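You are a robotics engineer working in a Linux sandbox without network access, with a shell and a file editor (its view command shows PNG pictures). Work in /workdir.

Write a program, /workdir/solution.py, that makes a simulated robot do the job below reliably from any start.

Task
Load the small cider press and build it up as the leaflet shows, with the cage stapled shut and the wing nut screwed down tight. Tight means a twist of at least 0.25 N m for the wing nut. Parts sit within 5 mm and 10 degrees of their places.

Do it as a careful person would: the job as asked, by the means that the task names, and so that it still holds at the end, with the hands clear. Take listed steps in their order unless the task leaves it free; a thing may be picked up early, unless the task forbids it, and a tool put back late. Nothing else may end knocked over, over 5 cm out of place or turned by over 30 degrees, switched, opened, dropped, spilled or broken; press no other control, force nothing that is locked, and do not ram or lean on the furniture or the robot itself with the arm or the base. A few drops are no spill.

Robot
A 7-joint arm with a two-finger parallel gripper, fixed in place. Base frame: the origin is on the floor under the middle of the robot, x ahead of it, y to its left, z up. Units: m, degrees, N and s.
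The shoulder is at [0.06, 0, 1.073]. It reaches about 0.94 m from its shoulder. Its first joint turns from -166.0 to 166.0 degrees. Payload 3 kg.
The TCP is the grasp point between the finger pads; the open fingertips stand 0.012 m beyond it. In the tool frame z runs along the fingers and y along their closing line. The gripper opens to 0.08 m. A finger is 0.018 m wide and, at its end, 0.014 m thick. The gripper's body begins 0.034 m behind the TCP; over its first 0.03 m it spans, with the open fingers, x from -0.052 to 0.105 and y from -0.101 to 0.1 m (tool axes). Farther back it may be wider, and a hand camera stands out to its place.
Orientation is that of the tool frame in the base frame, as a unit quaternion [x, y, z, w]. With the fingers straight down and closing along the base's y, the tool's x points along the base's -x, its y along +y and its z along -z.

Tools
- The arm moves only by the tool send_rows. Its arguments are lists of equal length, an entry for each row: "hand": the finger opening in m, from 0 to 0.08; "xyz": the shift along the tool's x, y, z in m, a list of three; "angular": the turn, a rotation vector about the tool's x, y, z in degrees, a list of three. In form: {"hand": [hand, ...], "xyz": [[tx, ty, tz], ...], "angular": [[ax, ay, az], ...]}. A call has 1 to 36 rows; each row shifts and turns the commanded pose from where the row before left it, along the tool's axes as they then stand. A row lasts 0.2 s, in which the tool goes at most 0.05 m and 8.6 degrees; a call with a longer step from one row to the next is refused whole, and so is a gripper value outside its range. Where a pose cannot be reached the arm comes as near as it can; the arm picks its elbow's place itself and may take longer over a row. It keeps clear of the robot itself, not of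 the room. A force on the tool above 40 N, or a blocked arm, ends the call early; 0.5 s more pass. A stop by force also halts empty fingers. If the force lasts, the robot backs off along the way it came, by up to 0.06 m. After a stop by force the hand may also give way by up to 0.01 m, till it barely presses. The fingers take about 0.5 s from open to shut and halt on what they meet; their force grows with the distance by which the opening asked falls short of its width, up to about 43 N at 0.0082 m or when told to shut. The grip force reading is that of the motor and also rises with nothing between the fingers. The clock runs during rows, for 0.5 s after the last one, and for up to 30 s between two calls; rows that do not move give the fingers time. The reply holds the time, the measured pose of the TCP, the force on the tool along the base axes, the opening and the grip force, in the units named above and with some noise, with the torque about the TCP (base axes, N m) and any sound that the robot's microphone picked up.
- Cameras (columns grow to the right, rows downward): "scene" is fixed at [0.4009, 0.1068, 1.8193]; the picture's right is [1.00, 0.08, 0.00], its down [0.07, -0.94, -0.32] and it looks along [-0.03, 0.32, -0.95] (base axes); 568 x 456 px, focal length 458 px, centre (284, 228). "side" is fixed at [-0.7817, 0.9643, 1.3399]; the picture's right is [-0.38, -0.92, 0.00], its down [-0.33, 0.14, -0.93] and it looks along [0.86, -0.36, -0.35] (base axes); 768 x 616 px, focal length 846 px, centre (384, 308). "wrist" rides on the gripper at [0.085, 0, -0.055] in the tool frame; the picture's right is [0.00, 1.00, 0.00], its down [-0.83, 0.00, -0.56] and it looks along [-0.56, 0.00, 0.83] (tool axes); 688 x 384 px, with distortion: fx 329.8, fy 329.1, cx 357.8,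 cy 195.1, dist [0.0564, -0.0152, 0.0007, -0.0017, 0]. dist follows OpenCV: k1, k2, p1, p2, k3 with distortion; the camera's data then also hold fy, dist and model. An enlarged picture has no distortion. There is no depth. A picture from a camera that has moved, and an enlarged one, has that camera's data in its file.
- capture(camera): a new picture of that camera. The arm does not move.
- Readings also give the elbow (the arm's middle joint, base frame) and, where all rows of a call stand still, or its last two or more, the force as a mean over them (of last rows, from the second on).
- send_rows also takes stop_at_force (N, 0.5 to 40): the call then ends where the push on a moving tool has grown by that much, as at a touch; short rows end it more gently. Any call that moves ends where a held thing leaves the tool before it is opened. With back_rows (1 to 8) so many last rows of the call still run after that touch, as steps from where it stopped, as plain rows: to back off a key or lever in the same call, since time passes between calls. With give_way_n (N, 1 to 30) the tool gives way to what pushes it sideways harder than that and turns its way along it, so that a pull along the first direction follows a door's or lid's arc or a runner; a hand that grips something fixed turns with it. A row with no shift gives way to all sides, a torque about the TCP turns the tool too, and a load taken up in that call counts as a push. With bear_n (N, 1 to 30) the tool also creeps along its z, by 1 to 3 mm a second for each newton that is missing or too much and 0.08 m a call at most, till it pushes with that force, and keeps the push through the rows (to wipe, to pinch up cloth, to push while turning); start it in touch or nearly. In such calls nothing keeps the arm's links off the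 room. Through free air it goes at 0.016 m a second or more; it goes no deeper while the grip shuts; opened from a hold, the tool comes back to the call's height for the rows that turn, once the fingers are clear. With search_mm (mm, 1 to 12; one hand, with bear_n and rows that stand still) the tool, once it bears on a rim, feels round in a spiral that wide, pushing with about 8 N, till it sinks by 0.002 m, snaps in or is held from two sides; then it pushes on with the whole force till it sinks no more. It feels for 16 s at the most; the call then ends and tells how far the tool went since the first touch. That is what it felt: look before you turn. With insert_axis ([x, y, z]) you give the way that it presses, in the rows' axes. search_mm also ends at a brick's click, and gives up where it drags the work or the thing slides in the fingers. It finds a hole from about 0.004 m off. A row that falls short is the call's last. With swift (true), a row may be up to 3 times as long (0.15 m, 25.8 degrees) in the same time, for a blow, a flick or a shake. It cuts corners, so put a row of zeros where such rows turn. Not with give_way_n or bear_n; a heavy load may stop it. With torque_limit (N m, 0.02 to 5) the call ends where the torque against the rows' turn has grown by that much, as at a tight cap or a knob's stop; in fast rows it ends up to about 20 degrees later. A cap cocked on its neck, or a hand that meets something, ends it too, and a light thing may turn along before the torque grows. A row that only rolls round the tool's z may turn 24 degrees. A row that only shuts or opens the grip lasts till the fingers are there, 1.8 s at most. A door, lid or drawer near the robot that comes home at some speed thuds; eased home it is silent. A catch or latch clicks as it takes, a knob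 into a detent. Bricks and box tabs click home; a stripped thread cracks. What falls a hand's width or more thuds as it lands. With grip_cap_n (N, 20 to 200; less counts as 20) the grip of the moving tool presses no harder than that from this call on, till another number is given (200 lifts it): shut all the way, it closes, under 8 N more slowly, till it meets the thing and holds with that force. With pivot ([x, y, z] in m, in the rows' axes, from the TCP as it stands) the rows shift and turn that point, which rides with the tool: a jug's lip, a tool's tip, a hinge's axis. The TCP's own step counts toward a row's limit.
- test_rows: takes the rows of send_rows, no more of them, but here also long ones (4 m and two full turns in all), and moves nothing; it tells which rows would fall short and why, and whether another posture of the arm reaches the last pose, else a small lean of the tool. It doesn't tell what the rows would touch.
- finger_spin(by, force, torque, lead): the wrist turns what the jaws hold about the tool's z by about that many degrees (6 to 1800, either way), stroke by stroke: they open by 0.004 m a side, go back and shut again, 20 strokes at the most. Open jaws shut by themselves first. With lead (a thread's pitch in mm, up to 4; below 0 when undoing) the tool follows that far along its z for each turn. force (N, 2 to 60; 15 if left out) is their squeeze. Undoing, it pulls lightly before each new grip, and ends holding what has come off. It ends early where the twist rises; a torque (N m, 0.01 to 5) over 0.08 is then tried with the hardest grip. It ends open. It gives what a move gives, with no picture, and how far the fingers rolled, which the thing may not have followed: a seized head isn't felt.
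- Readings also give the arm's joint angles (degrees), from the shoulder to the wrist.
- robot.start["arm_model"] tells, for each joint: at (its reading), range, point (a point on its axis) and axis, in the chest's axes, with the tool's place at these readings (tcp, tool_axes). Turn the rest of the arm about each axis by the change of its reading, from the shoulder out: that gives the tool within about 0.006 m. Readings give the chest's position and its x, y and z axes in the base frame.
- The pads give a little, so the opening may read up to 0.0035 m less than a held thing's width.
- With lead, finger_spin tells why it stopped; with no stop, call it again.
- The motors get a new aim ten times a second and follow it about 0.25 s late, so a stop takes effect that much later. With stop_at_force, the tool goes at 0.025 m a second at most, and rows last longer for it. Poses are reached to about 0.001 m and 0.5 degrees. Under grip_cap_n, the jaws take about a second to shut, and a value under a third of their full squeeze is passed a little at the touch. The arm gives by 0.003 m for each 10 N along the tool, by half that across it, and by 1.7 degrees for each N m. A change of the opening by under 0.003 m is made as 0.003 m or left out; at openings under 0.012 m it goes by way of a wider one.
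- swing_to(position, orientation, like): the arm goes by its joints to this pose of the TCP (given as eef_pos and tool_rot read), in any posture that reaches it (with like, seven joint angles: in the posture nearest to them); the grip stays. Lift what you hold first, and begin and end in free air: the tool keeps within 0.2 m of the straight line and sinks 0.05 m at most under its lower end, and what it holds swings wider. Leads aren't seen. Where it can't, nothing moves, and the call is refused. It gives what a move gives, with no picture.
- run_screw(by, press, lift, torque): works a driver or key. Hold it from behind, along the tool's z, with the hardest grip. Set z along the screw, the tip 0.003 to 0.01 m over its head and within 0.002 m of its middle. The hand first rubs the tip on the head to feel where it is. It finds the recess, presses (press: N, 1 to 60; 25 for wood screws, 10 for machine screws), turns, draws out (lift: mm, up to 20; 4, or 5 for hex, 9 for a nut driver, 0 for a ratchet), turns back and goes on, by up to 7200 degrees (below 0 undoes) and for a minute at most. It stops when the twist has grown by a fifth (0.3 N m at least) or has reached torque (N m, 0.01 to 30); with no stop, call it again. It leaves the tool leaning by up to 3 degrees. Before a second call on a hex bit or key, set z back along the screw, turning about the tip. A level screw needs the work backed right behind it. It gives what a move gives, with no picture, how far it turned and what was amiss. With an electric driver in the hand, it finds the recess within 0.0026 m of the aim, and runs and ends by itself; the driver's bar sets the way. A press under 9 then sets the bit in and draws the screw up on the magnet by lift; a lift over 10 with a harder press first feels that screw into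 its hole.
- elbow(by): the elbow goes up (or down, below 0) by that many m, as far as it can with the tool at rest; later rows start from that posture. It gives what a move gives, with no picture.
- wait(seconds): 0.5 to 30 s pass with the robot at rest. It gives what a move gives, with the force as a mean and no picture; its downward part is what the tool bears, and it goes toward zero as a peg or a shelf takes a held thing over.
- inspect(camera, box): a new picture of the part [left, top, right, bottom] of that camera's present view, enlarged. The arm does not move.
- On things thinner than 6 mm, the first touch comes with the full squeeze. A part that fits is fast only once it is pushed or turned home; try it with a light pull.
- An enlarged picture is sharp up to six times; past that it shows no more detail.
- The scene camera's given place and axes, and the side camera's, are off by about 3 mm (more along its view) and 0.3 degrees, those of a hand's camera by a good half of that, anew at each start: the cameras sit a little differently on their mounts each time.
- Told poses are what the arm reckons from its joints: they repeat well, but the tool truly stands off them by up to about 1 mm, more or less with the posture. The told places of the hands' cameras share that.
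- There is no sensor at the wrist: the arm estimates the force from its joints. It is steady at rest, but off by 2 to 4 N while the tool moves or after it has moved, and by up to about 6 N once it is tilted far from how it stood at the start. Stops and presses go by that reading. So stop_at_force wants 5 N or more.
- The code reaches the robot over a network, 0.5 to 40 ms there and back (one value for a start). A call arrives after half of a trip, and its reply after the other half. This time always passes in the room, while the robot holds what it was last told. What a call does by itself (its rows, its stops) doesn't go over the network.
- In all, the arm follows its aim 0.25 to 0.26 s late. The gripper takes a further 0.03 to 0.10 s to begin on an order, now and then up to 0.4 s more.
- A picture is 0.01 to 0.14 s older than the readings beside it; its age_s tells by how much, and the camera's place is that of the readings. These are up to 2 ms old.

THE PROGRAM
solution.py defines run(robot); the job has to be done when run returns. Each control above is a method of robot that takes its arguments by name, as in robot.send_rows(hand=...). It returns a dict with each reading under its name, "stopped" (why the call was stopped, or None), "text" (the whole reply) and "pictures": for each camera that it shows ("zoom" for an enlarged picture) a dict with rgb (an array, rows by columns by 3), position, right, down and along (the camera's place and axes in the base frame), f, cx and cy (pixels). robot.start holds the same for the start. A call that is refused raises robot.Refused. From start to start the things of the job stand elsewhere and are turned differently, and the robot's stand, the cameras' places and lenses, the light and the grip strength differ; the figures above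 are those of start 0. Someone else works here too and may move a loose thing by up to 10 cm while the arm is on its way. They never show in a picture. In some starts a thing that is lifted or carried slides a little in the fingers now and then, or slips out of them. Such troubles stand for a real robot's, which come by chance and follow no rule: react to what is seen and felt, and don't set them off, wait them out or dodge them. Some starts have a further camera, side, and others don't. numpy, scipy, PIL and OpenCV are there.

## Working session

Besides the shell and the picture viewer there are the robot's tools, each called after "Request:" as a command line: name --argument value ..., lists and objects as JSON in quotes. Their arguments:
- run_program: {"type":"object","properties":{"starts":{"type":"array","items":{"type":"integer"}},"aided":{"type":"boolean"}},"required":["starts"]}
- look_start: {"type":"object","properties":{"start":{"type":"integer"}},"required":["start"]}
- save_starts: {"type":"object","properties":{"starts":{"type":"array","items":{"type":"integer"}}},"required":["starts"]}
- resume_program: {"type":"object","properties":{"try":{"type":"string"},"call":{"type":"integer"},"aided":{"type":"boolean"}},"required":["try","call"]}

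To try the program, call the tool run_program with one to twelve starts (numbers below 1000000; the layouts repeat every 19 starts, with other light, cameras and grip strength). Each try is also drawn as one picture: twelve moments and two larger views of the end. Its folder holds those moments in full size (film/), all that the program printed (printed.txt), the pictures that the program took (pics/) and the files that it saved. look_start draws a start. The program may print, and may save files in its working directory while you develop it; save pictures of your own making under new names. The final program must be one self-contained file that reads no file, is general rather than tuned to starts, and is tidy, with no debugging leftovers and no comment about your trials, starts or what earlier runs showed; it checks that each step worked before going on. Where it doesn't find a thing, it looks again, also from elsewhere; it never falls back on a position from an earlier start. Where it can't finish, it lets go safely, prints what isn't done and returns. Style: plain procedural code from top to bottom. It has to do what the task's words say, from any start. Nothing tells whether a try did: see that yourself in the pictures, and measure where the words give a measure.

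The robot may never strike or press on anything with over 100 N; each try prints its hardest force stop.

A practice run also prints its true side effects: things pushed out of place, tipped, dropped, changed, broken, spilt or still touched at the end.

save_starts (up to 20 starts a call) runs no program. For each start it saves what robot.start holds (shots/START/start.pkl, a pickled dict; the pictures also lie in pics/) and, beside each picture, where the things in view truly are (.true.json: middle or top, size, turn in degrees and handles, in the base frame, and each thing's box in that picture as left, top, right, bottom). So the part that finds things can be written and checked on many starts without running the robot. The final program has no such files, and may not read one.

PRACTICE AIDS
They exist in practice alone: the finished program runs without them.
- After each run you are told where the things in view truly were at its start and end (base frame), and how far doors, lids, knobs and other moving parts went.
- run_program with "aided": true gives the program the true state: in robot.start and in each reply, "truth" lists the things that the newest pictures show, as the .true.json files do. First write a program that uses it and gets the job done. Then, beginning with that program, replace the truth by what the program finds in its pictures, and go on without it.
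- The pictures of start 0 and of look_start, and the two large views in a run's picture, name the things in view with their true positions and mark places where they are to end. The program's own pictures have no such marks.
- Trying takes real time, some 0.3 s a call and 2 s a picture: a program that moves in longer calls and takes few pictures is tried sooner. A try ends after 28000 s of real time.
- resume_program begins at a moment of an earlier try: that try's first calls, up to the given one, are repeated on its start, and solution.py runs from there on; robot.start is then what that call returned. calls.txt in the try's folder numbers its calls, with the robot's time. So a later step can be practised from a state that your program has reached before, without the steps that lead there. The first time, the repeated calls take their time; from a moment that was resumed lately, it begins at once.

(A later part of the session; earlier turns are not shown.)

```bash
cd /workdir && cat src/h_handle.py src/i_run.py
```

```text
# ---------------------------------------------------------------- picking up and setting down

GRIP = dict(bundle=25)
RESTS_ON = dict(staple='cage', board='cage', block='board')
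NUDGES = [(0, 0, 0), (0, 0, 0), (0, 1.5, 0), (0, -1.5, 0), (1.8, 0, 0), (-1.8, 0, 0)]
DOWN_WITHIN = dict(bundle=2, cage=1.5, staple=3.3, board=2, block=2.5, plate=3.3, nut=3.3)  # mm above its place, at the first try


def rise(w, height):
    """Go straight up, with care while the fingers are still beside something."""
    top = raised(w['aim'], height)
    return move(w, [raised(w['aim'], min(height, 0.025))], 0.006, stop_at_force=15) and (height <= 0.025 or move(w, [top], 0.02))


def holding(w):
    """Whether the fingers still hold their part. If they don't, it is taken as lost below them."""
    thing = w['held']
    if thing and (w['width'] < 0.4 * thing['grasp']['width'] or 'left the tool' in str(w['stopped'])):
        pose = w['tool'] @ thing['in_hand']
        thing.update(pose=shift(*pose[:2, 3], BENCH) @ turn(z=yaw_of(pose)), lost=True)
        w.update(held=None, dropped=True)
        set_fingers(w, 0.03)
    return w['held'] is not None


def reach_for(w, pick):
    """Bring the open fingers round a part, looking twice on the way. Returns False if it has moved or something is in the way."""
    thing, planned = pick['thing'], tool_for(pick)
    if not travel(w, raised(planned, 0.07)):
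        pick['grasp']['cost'] += 2
        return False
    set_fingers(w, pick['opening'])
    for height in (0.028, 0):
        if not find_near(w, wrist_view(w), thing):
            return False
        distance, angle = apart(planned, tool_for(pick))
        if distance > 0.007 or angle > 7:
            return False
        if not move(w, [raised(tool_for(pick), max(height, 0.022)), raised(tool_for(pick), height)], 0.005, stop_at_force=12):
            pick['grasp']['cost'] += 2
            thing['lost'] = w['dropped']
            return False
    settle(w)
    return True


def roll_block(block):
    """Take a block to lie a quarter turn further round: its 18 and 20 mm sides look alike, but the fingers tell them apart."""
    x, y, z = down_of(block)
    rest = resting('block', (0, np.sign(y), 0) if abs(y) > 0.5 else UPRIGHT if abs(x) > 0.5 else (1, 0, 0))
    angle = yaw_of(block['pose'] @ inverse(rest)) + 90 if abs(y) > 0.5 else yaw_of(block['pose'] @ turn(z=90)) - 90
    block['pose'] = shift(*middle_of(block)[:2], BENCH) @ turn(z=angle) @ rest


def pick_up(w, pick):
    """Grip a part and lift it. Returns False, with empty fingers, if that fails."""
    thing, grasp = pick['thing'], pick['grasp']
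    if reach_for(w, pick):
        set_fingers(w, 0, grip_cap_n=GRIP.get(thing['kind'], 200))
        if thing['kind'] == 'block' and w['dropped'] and (w['width'] > 0.0184) != (grasp['width'] > 0.019) and w['width'] > 0.015:
            roll_block(thing)
        elif abs(w['width'] - grasp['width']) < 0.005:
            thing.update(in_hand=inverse(w['tool']) @ gripped(thing, grasp, pick['skew']), grasp=grasp, placed=False)
            thing['in_hand'][1, 3] = inverse(grasp['pose'])[1, 3]
            w['held'] = thing
            way = [shift(*pick['aside'] * share) @ raised(w['aim'], 0.003) for share in (0, 1)]
            move(w, way + [raised(way[-1], 0.03)], 0.006)
            if holding(w):
                see_hold(w, wrist_view(w))
            return holding(w)
        else:
            grasp['cost'] += 1
            thing['lost'] = True
        set_fingers(w, pick['opening'])
    rise(w, max(0.005, tool_for(pick)[2, 3] + 0.07 - w['aim'][2, 3]))
    return False


def adapted(w, kind, goal):
    """A part's goal in the press, made to suit the parts that it rests on as they were seen."""
    poses = [inverse(goal) @ thing['pose'] for thing in w['things'] if thing['kind'] == RESTS_ON.get(kind) and thing.get('placed')]
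    if kind in ('staple', 'block'):
        x, y = (EYE_X, EYE_Y) if kind == 'staple' else (PLACES['block'][0], 25)
        ends = [min(apply(pose, np.array([[-x, y, 0], [x, y, 0]]) * MM), key=lambda p: abs(p[0])) for pose in poses]
        low, high = sorted(ends, key=lambda p: p[1])
        middle, (across, along, _) = (low + high) / 2, high - low
        return goal @ shift(middle[0], middle[1] * (kind == 'staple')) @ turn(z=-np.degrees(np.arctan2(across, along)))
    if kind == 'board':
        cage = min(poses, key=lambda pose: abs(yaw_of(pose)))
        return goal @ shift(0.7 * cage[0, 3], 0.5 * cage[1, 3] + 0.5 * MM)
    return set_down_pose(w, kind, goal)


def lower(w, goal_now, way, at_press):
    """Carry the held part along a way in, to the pose that goal_now gives, till it bears.

    Where it bears too soon, it is lifted, looked at and tried again a little
    to one side. Returns whether it got all the way down.
    """
    thing = w['held']

    def tool_at(offset, nudge=(0, 0, 0)):
        goal = goal_now()
        return shift(*turn(z=yaw_of(goal))[:3, :3] @ np.add(offset, nudge) * MM) @ goal @ inverse(thing['in_hand'])

    for attempt, nudge in enumerate(NUDGES):
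        for _ in range(3):
            if not (travel(w, tool_at(way[0])) and holding(w)):
                return False
            view = wrist_view(w)
            if not see_hold(w, view):
                return False
            if at_press:
                see_press(w, view, RESTS_ON.get(thing['kind']))
            distance, angle = apart(w['aim'], tool_at(way[0]))
            if distance < 0.006 and angle < 6:
                break
        top = tool_at(way[0])
        if clearance([(HAND, tool_at((0, 0, 0)))], obstacles_of(w)) < 0.001:
            return False
        if move(w, [tool_at(offset, nudge) for offset in way], 0.004, stop_at_force=10):
            settle(w)
            move(w, [tool_at((*way[-1][:2], -3), nudge)], 0.0025, stop_at_force=8)
        if not holding(w):
            return False
        above = (w['tool'] - tool_at((0, 0, 0)))[2, 3]
        print(thing['kind'], 'down', round(above / MM, 1))
        if above < (DOWN_WITHIN[thing['kind']] + 0.3 * attempt + 3 * (not at_press)) * MM:
            if at_press and thing['kind'] == 'cage':
                move(w, [tool_at((0, 0, max(above, 0) / MM + 0.4))], 0.001, stop_at_force=8)
            return True
        move(w, [raised(w['aim'], 0.004), top], 0.005, stop_at_force=15)
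    return False


def let_go(w, rolls=False):
    """Open the fingers and take the hand up, first drawing it back if the part is to roll over or lies above the fingers."""
    thing = w['held']
    thing['pose'], w['held'] = w['tool'] @ thing['in_hand'], None
    opening = roll_opening(thing['kind'], w['width']) if rolls else release_opening(w['width'])
    if rolls and bench_room(w['aim'], opening) < 0.001:
        send(w, [raised(w['aim'], 0.002 - bench_room(w['aim'], opening))])
    set_fingers(w, opening)
    if rolls:
        move(w, [w['aim'] @ shift(z=-DRAW_BACK)], 0.004, stop_at_force=12)
    elif thing['grasp']['pinch']:
        ways = [w['aim'] @ shift(z=-back) for back in (0, 0.01, 0.02, 0.03, 0.045)]
        clear = [tool for tool in ways if column_room(gripper(tool, w['opening'] + 0.002), [body(thing)], 0.001, 0.001) >= 0.001]
        move(w, (clear + ways[-1:])[:1], 0.005, stop_at_force=12)
    rise(w, 0.07)


def put_on_bench(w, spot):
    """Set the held part down at a pose outside the press. Returns whether the hand is empty."""
    thing = w['held']
    if lower(w, lambda: spot, WAYS_IN['staple'] if thing['kind'] == 'staple' else [(0, 0, 22), (0, 0, 6)], False):
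        rolls = thing['grasp']['pinch'] and comes_to_rest(thing['kind'], -spot[2:3, :3])[0] @ -spot[2, :3] < 0.99
        let_go(w, rolls)
        thing.update(pose=spot, lost=rolls)
        if not rolls:
            find_near(w, wrist_view(w), thing)
    return not holding(w)


def present_grasp(w):
    return dict(w['held']['grasp'], pose=inverse(w['held']['in_hand']))


def put_in_press(w):
    """Put the held part into a free place and see that it sits there. Returns whether the hand is empty."""
    thing, kind, grasp = w['held'], w['held']['kind'], w['held']['grasp']
    distance, angle = apart(grasp['pose'], inverse(thing['in_hand']))
    held_by = grasp if distance < 0.003 and angle < 4.5 else present_grasp(w)
    goal = best_goal(w, thing, held_by, free_places(w, kind), state_of(w['chain'], w['aim'], w['joints']))[1]
    if goal is None:
        return False
    place = inverse(w['press']['pose']) @ goal
    if not lower(w, lambda: adapted(w, kind, w['press']['pose'] @ place), WAYS_IN[kind], True):
        grasp['cost'] += 1
        return not holding(w)
    let_go(w)
    thing.update(pose=adapted(w, kind, w['press']['pose'] @ place), placed=kind != 'nut')
    if kind == 'nut':
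        return True
    view = wrist_view(w)
    see_press(w, view)
    thing['lost'] = not shows(w, view, thing, 0.18)
    thing['placed'] = not thing['lost'] and sits_at(thing, w['press']['pose'] @ place)
    error = inverse(w['press']['pose'] @ place) @ thing['pose']
    print(kind, thing['placed'], (error[:3, 3] / MM).round(1), round(yaw_of(error), 1))
    return True


# ---------------------------------------------------------------- the wing nut

PITCH, NUT_SEAT = 1.75 * MM, (FLOOR + 135) * MM
TWIST = 0.6  # as the arm reads it; well over what is asked, since the reading is rough
LEAD = 30  # the fingers take the hub this far round towards the wings, which they push once the hub slips


def see_nut(w, nut):
    """Open the fingers wide of the wings and place the nut on the spindle. Returns how far it stands above the plate."""
    set_fingers(w, 0.068)
    view = wrist_view(w)
    see_press(w, view)
    shape, others = SHAPES['nut'], others_in_view(w, nut)
    black = (likeness(view, 'nut') - 0.3) * ~silhouette(view, view['hand'])
    poses = [shift(*w['press']['pose'][:2, 3], nut['pose'][2, 3]) @ turn(z=yaw_of(nut['pose']) + angle) for angle in range(-90, 90, 3)]
    pose = max(poses, key=lambda pose: black[silhouette(view, [(shape, pose)])].sum())
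    nut['pose'] = fit(view, shape, pose, others, (0.3, 0.3, 2, 0.01, 0.01, 2), SPREADS[1:])
    nut['lost'] = edge_support(view, *body(nut), others) < 0.4
    return nut['pose'][2, 3] - BENCH - NUT_SEAT


def grip_nut(w, nut):
    """Roll the open hand back round the nut, to where a stroke begins, and close it. Returns whether it holds the hub."""
    back = (w['joints'][6] + yaw_of(w['aim']) - yaw_of(nut['pose']) + LEAD - FIRST_ROLL + 45) % 180 + FIRST_ROLL - 45 - w['joints'][6]
    tool = tool_pose(apply(nut['pose'], [0, 0, 0.016]), yaw_of(w['aim']))
    send(w, [tool @ turn(z=angle) for angle in np.linspace(0, back, int(abs(back) / 22) + 2)])
    settle(w)
    set_fingers(w, 0)
    return abs(w['width'] - 0.026) < 0.005


def tighten(w, idle):
    """Turn on in small steps, reading the twist at rest. Returns whether the nut is tight."""
    for _ in range(10):
        send(w, [w['aim'] @ turn(z=2.5)] * 3)
        if w['moment'][2] - idle > TWIST:
            return True
    return False


def screw_down(w, nut):
    """Run the nut, which has been set on the spindle, down in half turns and tighten it."""
    point, idle, tight = apply(nut['pose'], [0, 0, 0.016]), [0.0], False
    tool = tool_pose(point, bearing(w['chain'], point)[0] + 225)
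    require(travel(w, raised(tool, 0.05)), 'the wing nut cannot be reached')
    set_fingers(w, 0.068)
    move(w, [tool], 0.008, stop_at_force=12)
    for _ in range(26):
        gap = see_nut(w, nut)
        if tight or nut['lost']:
            break
        if not grip_nut(w, nut):
            continue
        in_hand, near = inverse(w['tool']) @ nut['pose'], gap < 0.0014
        start = raised(w['aim'], -0.001 if gap > 0.0095 else 0)  # a light push, for the thread to take
        angles = np.arange(0, LAST_ROLL - w['joints'][6], 5 if near else 15)[1:]
        if send(w, [start @ turn(z=angle) @ shift(z=PITCH * angle / 360) for angle in angles], torque_limit=0.45):
            idle.append(w['moment'][2])
        elif gap < 0.003:
            tight = tighten(w, np.median(idle))
        nut['pose'] = w['tool'] @ in_hand
    nut['placed'] = tight and gap < 0.002 and not nut['lost']
    rise(w, 0.07)
    require(nut['placed'] or nut['lost'], 'the wing nut is not tight')


# ---------------------------------------------------------------- the job

def shift_part(w, pick, spot=None):
    """Pick a part up and put it into the press, or at a spot on the bench if one is given or the press won't take it."""
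    thing, origin = pick['thing'], pick['thing']['pose']
    if not pick_up(w, pick) or (spot is None and put_in_press(w)):
        return
    thing['moves'] = thing.get('moves', 0) + 1
    if spot is not None and put_on_bench(w, spot):
        return
    spot = spot_on_bench(w, thing, present_grasp(w)) if on_bench(w, thing) or thing['kind'] != 'staple' else None
    require(put_on_bench(w, origin if spot is None else spot), f"a {thing['kind']} cannot be set down")


def move_aside(w, thing, most=np.inf):
    """Move a part to where it is better taken from, if there is a pick that costs no more than most. Returns whether there is."""
    for _ in range(4):
        pick = best_pick(w, thing, 1.5)
        if not pick or pick['cost'] > most:
            break
        spot = spot_on_bench(w, thing, pick['grasp'])
        if spot is not None:
            shift_part(w, pick, spot)
            return True
        pick['grasp']['cost'] += 2
    return False


def next_step(w, kind):
    """Do one thing towards putting a part of this kind into the press."""
    for thing in loose(w, ORDER[3:]) if kind in ORDER[:2] else []:
        near = np.linalg.norm((middle_of(thing) - w['press']['pose'][:3, 3])[:2]) < 0.33
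        if near and not best_pick(built_up_to(w, thing['kind']), thing, 8) and move_aside(w, thing):
            return
    things, places = loose(w, [kind]), free_places(w, kind)
    if kind == 'nut' and np.linalg.norm(middle_of(things[0]) - apply(places[0], SHAPES['nut']['middle'])) < 0.012:
        screw_down(w, things[0])
        return
    pick = plan_direct(w, things, places, TIPS if kind == 'staple' else TIPS[:1])
    if pick and kind != 'staple' and pick['cost'] > 3 and not pick['thing'].get('moves'):
        needless = pick['cost'] - best_placings(w, pick['thing'], places)[0][0]
        if needless > 2.5 and move_aside(w, pick['thing'], needless - 2):
            return
    if pick:
        shift_part(w, pick)
    else:
        things.sort(key=lambda thing: thing.get('moves', 0))
        if not any(move_aside(w, thing) for thing in things if kind != 'staple' or fallen(thing)):
            w['doubts'] += 1
            require(w['doubts'] < 4, f'no {kind} can be reached')
            for thing in things:
                thing['lost'] = True


def build(w):
    for kind in ORDER:
        for _ in range(20):
            if missing_kinds(w) or any(thing.get('lost') for thing in w['things']):
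                look_round(w)
            if not free_places(w, kind):
                break
            next_step(w, kind)
        require(not free_places(w, kind), f'a {kind} is not in its place')


def new_world(robot):
    start = robot.start
    w = dict(robot=robot, chain=arm_chain(start), lens=start['pictures'], things=[], grasps={}, held=None, opening=0.08, doubts=0, dropped=False,
             mount_error=dict(scene=np.eye(4), wrist=np.eye(4)))
    read_arm(w, start)
    w.update(aim=w['tool'], mount=inverse(w['tool']) @ camera_pose(start['pictures']['wrist']))
    return w


def stand_clear(w):
    """Set down what the hand may still hold, and take the hand up."""
    if holding(w):
        spot = spot_on_bench(w, w['held'], present_grasp(w))
        if spot is None or not put_on_bench(w, spot):
            move(w, [raised(w['aim'], BENCH - w['aim'][2, 3])], 0.005, stop_at_force=8)
            set_fingers(w, release_opening(w['width']))
    elif w['opening'] == 0:
        set_fingers(w, release_opening(w['width']))
    rise(w, max(0.01, BENCH + 0.3 - w['aim'][2, 3]))


def run(robot):
    w = new_world(robot)
    try:
        survey(w)
        build(w)
        print('The press is built up and the wing nut is tight.')
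    except (RuntimeError, robot.Refused) as trouble:
        left = [kind for kind in ORDER if sum(thing['kind'] == kind and bool(thing.get('placed')) for thing in w['things']) < COUNTS[kind]]
        print(f"Not done: {trouble}. Still to be fitted: {', '.join(left)}.")
    stand_clear(w)
```

```bash
cd /workdir && cat src/c_arm.py
```

```text
# ---------------------------------------------------------------- the arm

REACH = 0.7145  # from the shoulder to the wrist joint, with the elbow still a little bent
# The forearm as balls: how far back from the wrist joint, how far along that joint's axis, and the radius.
FOREARM = np.array([[0, 0, 66], [0, 75, 60], [70, 80, 50], [135, 65, 50], [190, 15, 64], [270, 0, 62]]) * MM


def read_arm(w, reply):
    """Take the readings of a reply into the world's state."""
    tool = shift(*reply['eef_pos'])
    tool[:3, :3] = Rotation.from_quat(reply['tool_rot']).as_matrix()
    w.update(tool=tool, joints=np.array(reply['joint angles'], float), width=reply['grip_width'],
             force=np.array(reply.get('mean force', reply['force']), float), moment=np.array(reply['moment'], float),
             stopped=reply['stopped'], said=reply['text'])


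def arm_chain(start):
    """Joint axes and tool pose in the base frame, at the readings of the start."""
    model = start['arm_model']
    chest = shift(*start['chest position'])
    chest[:3, :3] = np.array(start['chest axes']).T
    tool = shift(*model['tcp'])
    tool[:3, :3] = Rotation.from_matrix(np.array(model['tool_axes']).T).as_matrix()
    return dict(at=np.array(model['at']), limits=np.array(model['range']), points=apply(chest, model['point']),
                axes=unit(np.array(model['axis']) @ chest[:3, :3].T), tool=chest @ tool)


def forward(chain, joints):
    """Tool pose, and the point and axis of each joint, at these joint angles."""
    rotation, offset = np.eye(3), np.zeros(3)
    points, axes = np.empty((7, 3)), np.empty((7, 3))
    for i, angle in enumerate(np.radians(joints - chain['at'])):
        points[i], axes[i] = rotation @ chain['points'][i] + offset, rotation @ chain['axes'][i]
        rotation = rotation @ cv2.Rodrigues(chain['axes'][i] * angle)[0]
        offset = points[i] - rotation @ chain['points'][i]
    moved = shift(*offset)
    moved[:3, :3] = rotation
    return moved @ chain['tool'], points, axes


def solve_joints(chain, pose, joints, swivel=0.8):
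    """Joint angles near the given ones that reach a pose with some room to spare, or None."""
    if wrist_distance(chain, pose) > REACH + 0.002:
        return None
    low, high = chain['limits'].T + np.array([[6], [-6]])
    low[3] = 33
    joints, ease = np.clip(joints, low, high), np.array([1, 1, swivel, 1, 1, 1, 1])
    for _ in range(40):
        now, points, axes = forward(chain, joints)
        twist = cv2.Rodrigues(pose[:3, :3] @ now[:3, :3].T)[0].ravel()
        error = np.r_[pose[:3, 3] - now[:3, 3], 0.3 * twist]
        if np.linalg.norm(error) < 0.0005:
            return joints
        jacobian = np.vstack([np.cross(axes, now[:3, 3] - points).T, 0.3 * axes.T]) * ease
        step = jacobian.T @ np.linalg.solve(jacobian @ jacobian.T + 2e-5 * np.eye(6), error) * ease
        joints = np.clip(joints + np.degrees(step) / max(1, np.abs(step).max() / 0.35), low, high)
    return None


def wrist_distance(chain, pose):
    """The least distance from the shoulder to the wrist joint with the tool at a pose."""
    behind = inverse(pose)[:3] @ np.r_[chain['points'][0], 1] - [0, 0, -0.207]
    return np.hypot(np.hypot(behind[0], behind[1]) - 0.088, behind[2])


def bearing(chain, point):
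    """Direction and level distance of a point from the shoulder."""
    x, y = (point - chain['points'][0])[:2]
    return np.degrees(np.arctan2(y, x)), np.hypot(x, y)


def elbow_aside(chain, joints):
    """How far the elbow stands from the upright plane through the shoulder and the wrist."""
    points = forward(chain, joints)[1]
    return abs((points[3] - points[0]) @ turn(z=bearing(chain, points[4])[0])[:3, 1])


def twist_and_lean(pose):
    """Split a tool's orientation into a yaw and a lean from straight down."""
    axis = np.cross([0, 0, -1], pose[:3, 2])
    lean = unit(axis) * np.degrees(np.arccos(np.clip(-pose[2, 2], -1, 1)))
    yaw = yaw_of(turn(*-lean) @ pose)
    return yaw, turn(z=-yaw)[:3, :3] @ lean


def tool_pose(point, yaw, lean=0.0):
    """The tool at a point, its x towards yaw; a lean above 0 lifts the camera's side."""
    return shift(*point) @ turn(z=yaw) @ turn(x=180) @ turn(y=lean)


def posture(chain, pose):
    """The usual posture for a pose, elbow up, or None where it is out of reach."""
    azimuth = bearing(chain, apply(pose, [0, 0, -0.207]))[0]
    roll = wrap(225 + azimuth - twist_and_lean(pose)[0]) - 45
    for seed in [roll] + ([roll - 360 * np.sign(roll + 45)] if abs(roll + 45) > 150 else []):
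        joints = solve_joints(chain, pose, np.array([azimuth, 35, 0, 90, 0, 55, seed]), swivel=0.2)
        if joints is not None and elbow_aside(chain, joints) < 0.08:
            return joints
    return None


def arm_clearance(chain, joints, obstacles, most):
    """The least gap between the forearm and wrist, taken as balls, and the obstacles or the bench."""
    _, points, axes = forward(chain, joints)
    balls = np.vstack([points[4] + FOREARM[:, :2] @ [-axes[4], axes[5]], points[6] - np.outer([0.09, 0.145], axes[6])])
    radii = np.r_[FOREARM[:, 2], 0.052, 0.054]
    for shape, pose in obstacles:
        local = apply(inverse(pose), balls)
        for ball, radius in zip(local, radii):
            if np.linalg.norm(ball - shape['middle']) < shape['radius'] + radius + most:
                nearest = np.linalg.norm(ball - shape['probes'], axis=1).min()
                if shape['radius'] > 0.2:
                    nearest = min(nearest, gap_to_points(shape, ball[None], 0.1))
                most = min(most, nearest - radius)
    return min(most, (balls[:, 2] - radii).min() - BENCH)


def send(w, poses, opening=None, **options):
    """Send one row for each pose. Returns False if the call was stopped."""
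    if opening is not None:
        w['opening'] = float(np.clip(opening, 0, 0.08))
    for first in range(0, len(poses), 36):
        rows = poses[first:first + 36]
        steps = [inverse(a) @ b for a, b in zip([w['aim']] + rows, rows)]
        read_arm(w, w['robot'].send_rows(hand=[w['opening']] * len(steps), xyz=[s[:3, 3].tolist() for s in steps],
                                         angular=[rotation_of(s).tolist() for s in steps], **options))
        distance, angle = apart(rows[-1], w['tool'])
        if w['stopped'] or distance > 0.012 or angle > 4:
            w['aim'] = w['tool']
            return False
        w['aim'] = rows[-1]
        if 'leant on' in w['said']:
            w['stopped'] = 'the arm touched something'
            return False
    return True


def move(w, poses, step=0.04, opening=None, **options):
    """Go through the poses in rows of at most this length (one, or one for each pose). Returns False if stopped on the way."""
    poses = [w['aim']] + list(poses)
    distances, angles = np.transpose(list(map(apart, poses, poses[1:])))
    lengths = np.maximum(distances / step, angles / np.minimum(8, 1 + 250 * step))
    rows, done = [], 0
    for i in range(1, len(poses)):
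        bends = i == len(poses) - 1 or unit(poses[i][:3, 3] - poses[i - 1][:3, 3]) @ unit(poses[i + 1][:3, 3] - poses[i][:3, 3]) < 0.95
        if bends:
            marks = np.r_[0, np.cumsum(lengths[done:i])] + 1e-9 * np.arange(i - done + 1)
            count = max(1, int(np.ceil(marks[-1] - 1e-6)))
            for place in np.interp(np.arange(1, count + 1) * marks[-1] / count, marks, np.arange(done, i + 1)):
                k = min(int(place), i - 1)
                rows.append(between(poses[k], poses[k + 1], place - k))
            done = i
    return send(w, rows, opening, **options)


def settle(w):
    """In free air, take up what is left between the pose aimed at and the one reached."""
    goal = w['aim']
    for _ in range(2):
        distance, angle = apart(goal, w['tool'])
        if distance < 0.0006 and angle < 0.45:
            break
        w['aim'] = between(goal, w['tool'], 0.8)
        if not send(w, [goal, goal], stop_at_force=8):
            break


def set_fingers(w, opening, **options):
    send(w, [w['aim']], opening, **options)


def obstacles_of(w, without=()):
    return [body(t) for t in w['things'] if t is not w['held'] and not any(t is other for other in without)]


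def carried(w, tool):
    """The gripper and what it holds, with the tool at a pose."""
    bodies = gripper(tool, max(w['width'], w['opening']))
    if w['held']:
        bodies.append((SHAPES[w['held']['kind']], tool @ w['held']['in_hand']))
    return bodies


# ---------------------------------------------------------------- finding a way

PER_DEGREE = 0.004  # a state is the tool's point, yaw and lean, the angles counted as this many m a degree


def state_of(chain, pose, joints):
    """The state of a pose. Its yaw is not wrapped, so that it tells how the last joint stands."""
    yaw, lean = twist_and_lean(pose)
    near = 180 + bearing(chain, pose[:3, 3])[0] - joints[6]
    return np.r_[pose[:3, 3], np.r_[near + wrap(yaw - near), lean[:2]] * PER_DEGREE]


def pose_of(state):
    return shift(*state[:3]) @ turn(z=state[3] / PER_DEGREE) @ turn(*state[4:] / PER_DEGREE) @ turn(x=180)


def room_at(w, pose, obstacles):
    bodies = carried(w, pose)
    return min(clearance(bodies, obstacles), lowest(bodies), bearing(w['chain'], pose[:3, 3])[1] - 0.3)


def joints_at(w, state, obstacles, joints=None):
    """Joint angles that reach a state with the arm clear, or None."""
    chain, azimuth = w['chain'], bearing(w['chain'], state[:3])[0]
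    if joints is None:
        joints = np.array([azimuth, 35, 0, 90, 0, 55, 180 + azimuth - state[3] / PER_DEGREE])
    joints = solve_joints(chain, pose_of(state), joints, swivel=0.4)
    return joints if joints is not None and arm_clearance(chain, joints, obstacles, 0.005) >= 0.004 else None


def leg_between(w, a, b, obstacles, needed):
    """The (pose, room) pairs along a straight line between two (state, joints), or else the state at which it is blocked."""
    (start, joints), (end, last_joints) = a, b
    length, done, states, rooms = np.linalg.norm(end - start), 0.0, [], [0.008]
    while done < length:
        done = min(length, done + max(0.008, 1.6 * rooms[-1]))
        states.append(start + (end - start) * done / length)
        rooms.append(room_at(w, pose_of(states[-1]), obstacles))
        if rooms[-1] < needed(states[-1]):
            return None, states[-1]
    for state in states:
        joints = joints_at(w, state, obstacles, joints)
        if joints is None:
            return None, state
    if abs(joints[6] - last_joints[6]) > 90:
        return None, (start + end) / 2
    return list(zip(map(pose_of, states), rooms[1:])), None


def passing(points, point):
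    """For each two points, how near the line between them comes to a third."""
    lines, offsets = points - points[:, None], (point - points)[:, None]
    shares = np.clip((lines * offsets).sum(2) / ((lines ** 2).sum(2) + 1e-12), 0, 1)
    return np.linalg.norm(offsets - shares[..., None] * lines, axis=2)


def states_round_press(w, start, end):
    """States for carrying a part low: on rings round the press, and just outside it before the end."""
    press = w['press']['pose']
    middle = apply(pose_of(end) @ w['held']['in_hand'], SHAPES[w['held']['kind']]['middle'])
    first, last = bearing_from(press, start), bearing_from(press, middle)
    states = [end + np.r_[distance * turn(z=last)[:2, 0], 0.004, 0, 0, 0] for distance in (0.05, 0.1, 0.15)]
    for sweep in {wrap(last - first), (last - first) % 360, -((first - last) % 360)}:
        shares = np.linspace(0, 1, int(abs(sweep) / 45) + 2) if abs(sweep) < 250 else []
        for share, radius, z in product(shares, (0.14, 0.21), end[2] + np.array([0.005, 0.06])):
            states.append(np.r_[press[:2, 3] + radius * turn(z=first + share * sweep)[:2, 0], z, (start + share * (end - start))[3:]])
    return states


def via_states(w, nodes, attempt, keep_low):
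    """States that a way may pass: at first in rows above the straight line, then scattered about those known to be free."""
    chain, start, end = w['chain'], nodes[0][0], nodes[1][0]
    low, high = sorted((start[2], end[2]))
    if attempt == 0:
        heights = np.unique(np.r_[np.arange(high, low - 0.001, -0.035), np.arange(high, high + (0.11 if keep_low else 0.2), 0.035)])
        shares = np.linspace(0, 1, int(np.clip(np.linalg.norm(end - start) / 0.13, 2, 7)) + 1)
        states = [(start + share * (end - start)) * [1, 1, 0, 1, 1, 1] + [0, 0, z, 0, 0, 0] for share in shares for z in heights]
        states = np.array(states + (states_round_press(w, start, end) if keep_low else []))
        pulls = np.zeros(len(states))
    else:
        chance = np.random.default_rng(attempt)
        states = np.array([nodes[i][0] for i in chance.integers(len(nodes), size=50)])
        states += chance.normal([0, 0, 0.015, 0, 0, 0], [0.025, 0.025, 0.025, 0.06, 0.01, 0.03], states.shape)
        pulls = chance.uniform(0, 0.06, len(states))
    for state, pull in zip(states, pulls):
        azimuth, radius = bearing(chain, state[:3])
        wanted = max(radius - pull, min(0.42, bearing(chain, start[:3])[1], bearing(chain, end[:3])[1]))
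        state[:2] += (wanted - radius) * turn(z=azimuth)[:2, 0]
    return states


def find_way(w, goal, goal_joints, keep_low=False):
    """A short and low way to the goal, as (pose, room) pairs, or None.

    The best way through a net of states is tried leg by leg, and those near a
    block are shunned. Above its ends a way may be as narrow as it is there.
    """
    chain, obstacles = w['chain'], obstacles_of(w)
    nodes = [(state_of(chain, pose, joints), joints) for pose, joints in ((w['aim'], w['joints']), (goal, goal_joints))]
    columns = [[room_at(w, raised(pose, height), obstacles) for height in np.arange(0, 0.1, 0.015)] for pose in (w['aim'], goal)]
    ends = [(state, min(rooms[0], max(min(rooms), 0.003)) - 0.0015) for (state, _), rooms in zip(nodes, columns)]
    legs = {}

    def needed(state):
        return min(0.016, *(room + 0.25 * np.linalg.norm(np.delete(state - end, 2)) for end, room in ends))

    for attempt in range(2 if keep_low else 7):
        for state in via_states(w, nodes, attempt, keep_low):
            joints = joints_at(w, state, obstacles) if room_at(w, pose_of(state), obstacles) >= needed(state) else None
            if joints is not None:
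                nodes.append((state, joints))
        states = np.array([state for state, _ in nodes])
        lengths, heights = np.linalg.norm(states - states[:, None], axis=2), (states[:, 2] + states[:, 2:3]) / 2 - states[:, 2].min()
        plain = 0.02 + lengths * (1 + (15 if keep_low else 4) * heights * bool(w['held']) + (1 + attempt) * lengths)
        if keep_low:
            radii = np.linalg.norm(states[:, :2] - w['press']['pose'][:2, 3], axis=1).clip(0, 0.1)
            plain += 10 * (passing(states[:, :2], w['press']['pose'][:2, 3]) < 0.8 * np.minimum(radii, radii[:, None]))
        costs = plain + 0.1 * sum(passing(states, block) < 0.025 for _, block in legs.values() if block is not None)
        for _ in range(80):
            for pair, (_, block) in legs.items():
                costs[pair] = plain[pair] if block is None else np.inf
            before, route = dijkstra(costs, indices=0, return_predecessors=True)[1], [1]
            if before[1] < 0:
                break
            while route[0]:
                route.insert(0, before[route[0]])
            for pair in zip(route, route[1:]):
                if pair not in legs:
                    legs[pair] = leg_between(w, nodes[pair[0]], nodes[pair[1]], obstacles, needed)
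                if legs[pair][1] is not None:
                    costs += 0.1 * (passing(states, legs[pair][1]) < 0.025)
                    break
            else:
                return [step for pair in zip(route, route[1:]) for step in legs[pair][0]]
    return None


def set_elbow(w):
    """Bring the elbow, which drifts as the tool moves, back to its usual place. Small swings keep the tool where it is."""
    chain, aim, first = w['chain'], w['aim'], w['joints']
    usual = posture(chain, aim)
    if usual is None or np.linalg.norm(forward(chain, usual)[1] - forward(chain, first)[1], axis=1)[3:5] @ [0.25, 1] < 0.012:
        return
    for share in np.linspace(0, 1, int(np.abs(usual - first).max() / 12) + 2)[1:]:
        like = solve_joints(chain, aim, first + share * (usual - first))
        if like is None or np.abs(like - w['joints']).max() > 25 or w['stopped']:
            return
        try:
            read_arm(w, w['robot'].swing_to(position=aim[:3, 3].tolist(), like=like.tolist(),
                                            orientation=Rotation.from_matrix(aim[:3, :3]).as_quat().tolist()))
        except w['robot'].Refused:
            return
        w['aim'] = w['tool'] if w['stopped'] else aim


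def safe_stretch(w, way):
    """How many steps of a way the arm can take before its drifting elbow has to be brought back."""
    chain, joints, obstacles = w['chain'], w['joints'], obstacles_of(w)
    for count, (pose, _) in enumerate(way):
        joints = solve_joints(chain, pose, joints, swivel=0.95)
        if count and (joints is None or elbow_aside(chain, joints) > 0.12):
            return count
        if joints is None:
            return 1
        room = arm_clearance(chain, joints, obstacles, 0.015)
        usual = posture(chain, pose) if room < 0.015 else None
        if usual is not None and arm_clearance(chain, usual, obstacles, 0.02) > room + 0.004:
            return max(1, count)
    return len(way)


def travel(w, goal):
    """Go to a pose round everything, slowly where there is little room. Returns False if it doesn't get there."""
    goal_joints = posture(w['chain'], goal)
    for _ in range(0 if goal_joints is None else 3):
        way, arrived = (w['held'] and find_way(w, goal, goal_joints, True)) or find_way(w, goal, goal_joints), True
        if way is None:
            return False
        while way and arrived:
            count = safe_stretch(w, way)
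            poses, rooms = zip(*way[:count])
            way, arrived = way[count:], move(w, poses, np.clip(2.2 * np.array(rooms), 0.008, 0.028 if w['held'] else 0.045))
            if not w['stopped']:
                set_elbow(w)
            if w['stopped']:
                return False
        if arrived:
            return True
    return False
```

```bash
cd /workdir && cat src/g_look.py
```

```text
# ---------------------------------------------------------------- looking

LOOSE = ('plate', 'bundle', 'bundle', 'holder', 'board', 'board', 'cage', 'cage', 'block', 'block', 'nut', 'staple', 'staple')


def require(done, what):
    if not done:
        raise RuntimeError(what)


def scene_aim(w):
    lens = w['lens']['scene']
    return lens['position'] + lens['along'] * (BENCH - lens['position'][2]) / lens['along'][2]


def park(w):
    """Take the arm out of the scene camera's view of the bench."""
    middle = bearing(w['chain'], scene_aim(w))[0]
    azimuth = middle - 100 * (1 if middle > 0 else -1)
    return travel(w, tool_pose(apply(shift(*w['chain']['points'][0]) @ turn(z=azimuth), [0.42, 0, 0.08]), azimuth + 180))


def look_at(w, point, distance, choices):
    """Aim the wrist camera at a point, by the first of some (yaw from the robot's line, lean) that it can reach."""
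    for yaw, lean in choices:
        tool = tool_pose([0, 0, 0], bearing(w['chain'], point)[0] + yaw, lean)
        tool[:3, 3] = point - apply(tool @ w['mount'], [0, 0, distance])
        if posture(w['chain'], tool) is not None and clearance(gripper(tool, 0.08), obstacles_of(w)) > 0.017 and travel(w, tool):
            return True
    return False


def staples_in(holder):
    return [holder @ shift(0, y * MM, 26 * MM) for y in (-28, 28)]


def measure_press(w):
    """Look at the press from three sides, to place it exactly and to learn how the wrist camera sits."""
    shape, press, views = SHAPES['press'], w['press']['pose'], []
    for yaw in (90, 180, 270):
        if look_at(w, apply(press, [0, 0, 0.08]), 0.33, [(yaw, 15), (yaw, 0), (yaw + 0.3 * (180 - yaw), 0)]):
            views.append(wrist_view(w, apply(press, shape['corners'])))
    require(len(views) > 1, 'the press cannot be looked at')
    press = match_edges(views[1], shape, [press], shifts_within(0.018, MM))[0]
    w['mount_error']['wrist'], press = calibrate(views, press)
    require(min(edge_support(view, shape, press) for view in views) > 0.5, 'the press is not where it was seen')
    correction = shift(*(press - w['press']['pose'])[:3, 3])
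    told = camera_pose(w['lens']['scene'])
    w['mount_error']['scene'] = inverse(told) @ correction @ told
    for thing in w['things']:
        thing['pose'] = correction @ thing['pose']
    w['press']['pose'] = press


def bench_view(w):
    park(w)
    return scene_view(w, scene_aim(w) + level(circle(0.62), 0))


def survey(w):
    """Find the press, the leaflet and the parts."""
    for _ in range(3):
        view = bench_view(w)
        press = find_press(view, w['chain'], scene_aim(w), 0.5)
        if press is not None:
            break
    require(press is not None, 'the press is not to be seen')
    w['press'] = dict(kind='press', pose=press)
    w['things'] = [w['press'], dict(kind='leaflet', pose=find_leaflet(view, press)[1])]
    find_missing(w, view, press[:3, 3], 0.62, 0.3, False)
    w['bench'] = cv2.convexHull(np.float32(np.vstack([apply(pose, shape['corners']) for shape, pose in obstacles_of(w)])[:, :2]))
    measure_press(w)


def others_in_view(w, thing):
    """All that may hide a thing, with what the hand holds."""
    return obstacles_of(w, [thing]) + (carried(w, w['tool'])[3:] if thing is not w['held'] else [])


def refit(w, view, thing, reach=0.008):
    """Place a thing anew if the picture shows it near its last place. Returns how well it does, or 0."""
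    shape, others = SHAPES[thing['kind']], others_in_view(w, thing)
    centre = shift(*middle_of(thing))
    turned = [centre @ turn(z=angle) @ inverse(centre) @ thing['pose'] for angle in (-6, -3, 0, 3, 6)]
    poses = [thing['pose'], *match_edges(view, shape, turned, shifts_within(reach, max(MM, reach / 14)), others, 2)]
    poses = [fit(view, shape, pose, others) for pose in poses]
    mark, pose = max(((edge_support(view, shape, pose, others), pose) for pose in poses), key=lambda f: f[0])
    if mark < 0.45:
        return 0
    thing['pose'] = pose
    return mark


def shows(w, view, thing, least):
    """Whether a picture shows a thing, in shape and colour, close to where it is thought to be. It is placed anew if so."""
    return bool(refit(w, view, thing)) and evidence(view, thing['kind'], thing['pose'], others_in_view(w, thing)) > least


def find_near(w, view, thing):
    """Place a loose thing by a wrist picture, also if it has been moved. One that isn't in it is marked as lost."""
    last, others = thing['pose'], others_in_view(w, thing)
    mark = refit(w, view, thing, 0.008 if in_press(w, thing) else 0.025)
    if mark < 0.7 and on_bench(w, thing):
        found, pose = search(view, thing['kind'], apply(last, SHAPES[thing['kind']]['middle']), 0.14, others, [down_of(thing)])
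        if found > max(0.5, 1.1 * evidence(view, thing['kind'], thing['pose'], others)):
            thing['pose'], mark = pose, found
    if thing['kind'] == 'plate':
        thing['pose'] = thing['pose'] @ turn(z=-yaw_of(inverse(last) @ thing['pose']) * (abs(last[2, 2]) > 0.9))
    thing['lost'] = not mark or (mark < 0.8 and evidence(view, thing['kind'], thing['pose'], others) < 0.2)
    if thing['lost'] and thing['kind'] == 'staple' and not (fallen(thing) or in_press(w, thing)):
        for other in loose(w, ['holder', 'staple']):
            other['lost'] = True
    return not thing['lost']


def missing_kinds(w):
    kinds = list(LOOSE)
    for thing in w['things']:
        if thing['kind'] in kinds:
            kinds.remove(thing['kind'])
    return kinds


def find_missing(w, view, centre, reach, least=0.5, fallen_too=True):
    """Add the missing things that a picture shows: on the bench about a centre, in the staples' holder, or in the press."""
    w['things'] += find_parts(view, [kind for kind in missing_kinds(w) if kind != 'staple'], centre, reach, obstacles_of(w), least, fallen_too)
    seats = [('staple', pose) for holder in loose(w, ['holder']) for pose in staples_in(holder['pose'])]
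    if view['camera'] == 'wrist':
        seats += [(kind, place) for kind in [k for k in ORDER if free_places(w, k)][:1] for place in free_places(w, kind)]
    for kind, seat in seats:
        thing = dict(kind=kind, pose=seat)
        taken = any(np.linalg.norm(middle_of(other) - middle_of(thing)) < 0.012 for other in loose(w, [kind]))
        if kind in missing_kinds(w) and not taken and shows(w, view, thing, 0.35):
            w['things'].append(dict(thing, placed=kind != 'nut' and in_press(w, thing) and sits_at(thing, seat)))
    if fallen_too and 'holder' not in missing_kinds(w):
        w['things'] += find_parts(view, [kind for kind in missing_kinds(w) if kind == 'staple'], centre, reach, obstacles_of(w), least, True)


def forget(w, things):
    w['things'] = [thing for thing in w['things'] if not any(thing is other for other in things)]


def look_over(w, point, yaw, least=0.5):
    """Look for the missing things about a point with the wrist camera. One that fell may have pushed its neighbours."""
    if missing_kinds(w) and look_at(w, point, 0.3, product((yaw, yaw + 40, yaw - 40), (15, 0, -15))):
        view = wrist_view(w)
        near = [thing for thing in loose(w) if on_bench(w, thing) and np.linalg.norm(middle_of(thing) - point) < 0.1]
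        forget(w, [thing for thing in near if not refit(w, view, thing, 0.025)])
        find_missing(w, view, point, 0.2, least)


def look_round(w):
    """Look for what is lost or missing: where it was, then with the scene camera, then all over the bench."""
    lost = [thing for thing in w['things'] if thing.get('lost')]
    rise(w, max(0.01, BENCH + 0.16 - w['aim'][2, 3]))
    forget(w, lost)
    for yaw, thing in product((180, 270, 90), lost[:2]):
        look_over(w, middle_of(thing), yaw)
    for yaw, least in ((180, 0.5), (90, 0.3)):
        if missing_kinds(w):
            find_missing(w, bench_view(w), w['press']['pose'][:3, 3], 0.62, least)
        for x, y in product((0, 0.3, -0.3), (0, -0.2, 0.2)):
            look_over(w, apply(w['press']['pose'], [x, y, 0]), yaw, least + 0.1 * (least < 0.5))
    require(not missing_kinds(w), f"not found: {', '.join(missing_kinds(w))}")


def see_hold(w, view):
    """Find how the held part sits in the fingers. Returns whether the picture shows it there.

    Its distance from the camera is the least sure, so that is left as it was unless it has clearly changed.
    """
    held, tool = w['held'], view['tool']
    shape, last = SHAPES[held['kind']], tool @ held['in_hand']
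    poses = [last]
    for _ in range(2):
        poses = [fit_motion(view, [(shape, pose)], tool, (5, 0.7, 5, 1.5, 8, 2)) @ pose for pose in poses]
        mark, best = max(((edge_support(view, shape, pose), pose) for pose in poses), key=lambda f: f[0] - apart(f[1], last)[1] / 150)
        if mark > 0.7:
            break
        slides = shifts_within(0.012, 1.5 * MM)[:, [0, 2, 1]] @ tool[:3, :3].T
        poses = [best, *match_edges(view, shape, [tool @ turn(y=angle) @ held['in_hand'] for angle in range(-24, 25, 4)], slides, count=4),
                 *match_edges(view, shape, [last], slides)]
    steady = fit_motion(view, [(shape, last)], tool @ turn(y=-50), (5, 0.7, 0.03, 1.5, 8, 2)) @ last
    if apart(steady @ inverse(held['in_hand']), tool)[0] < 0.0018 and edge_support(view, shape, steady) > mark - 0.15:
        best = steady
    if mark > 0.4:
        held['in_hand'] = inverse(tool) @ best
    return mark > 0.4


def see_press(w, view, kind=None):
    """Move the press, with all that is in it, to where this picture shows it: the arm's own error differs with its posture.

    Then the parts of a kind in it, if one is given, are placed one by one.
    """
    group = [thing for thing in w['things'] if thing is w['press'] or thing.get('placed')]
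    motion = fit_motion(view, [body(thing) for thing in group], w['press']['pose'], (0.5, 0.5, 0.01, 0.01, 0.01, 0.01),
                        carried(w, w['tool'])[3:], (1.5, 1, 0.7, 0.5))
    for thing in group:
        thing['pose'] = motion @ thing['pose']
    for thing in group:
        if thing['kind'] == kind:
            thing['pose'] = fit(view, *body(thing), others_in_view(w, thing), (0.5, 0.5, 0.01, 0.01, 0.01, 0.5), (1.5, 1, 0.7, 0.5))


def sits_at(thing, place):
    middle = apply(place, SHAPES[thing['kind']]['middle'])
    turned = abs(wrap(yaw_of(thing['pose']) - yaw_of(place))) * (thing['kind'] != 'plate')
    most, angle = dict(bundle=(0.0055, 6), cage=(0.003, 2)).get(thing['kind'], (0.0036, 6))  # a bundle has yet to be pushed home
    return np.linalg.norm(middle_of(thing) - middle) < most and turned < angle
```

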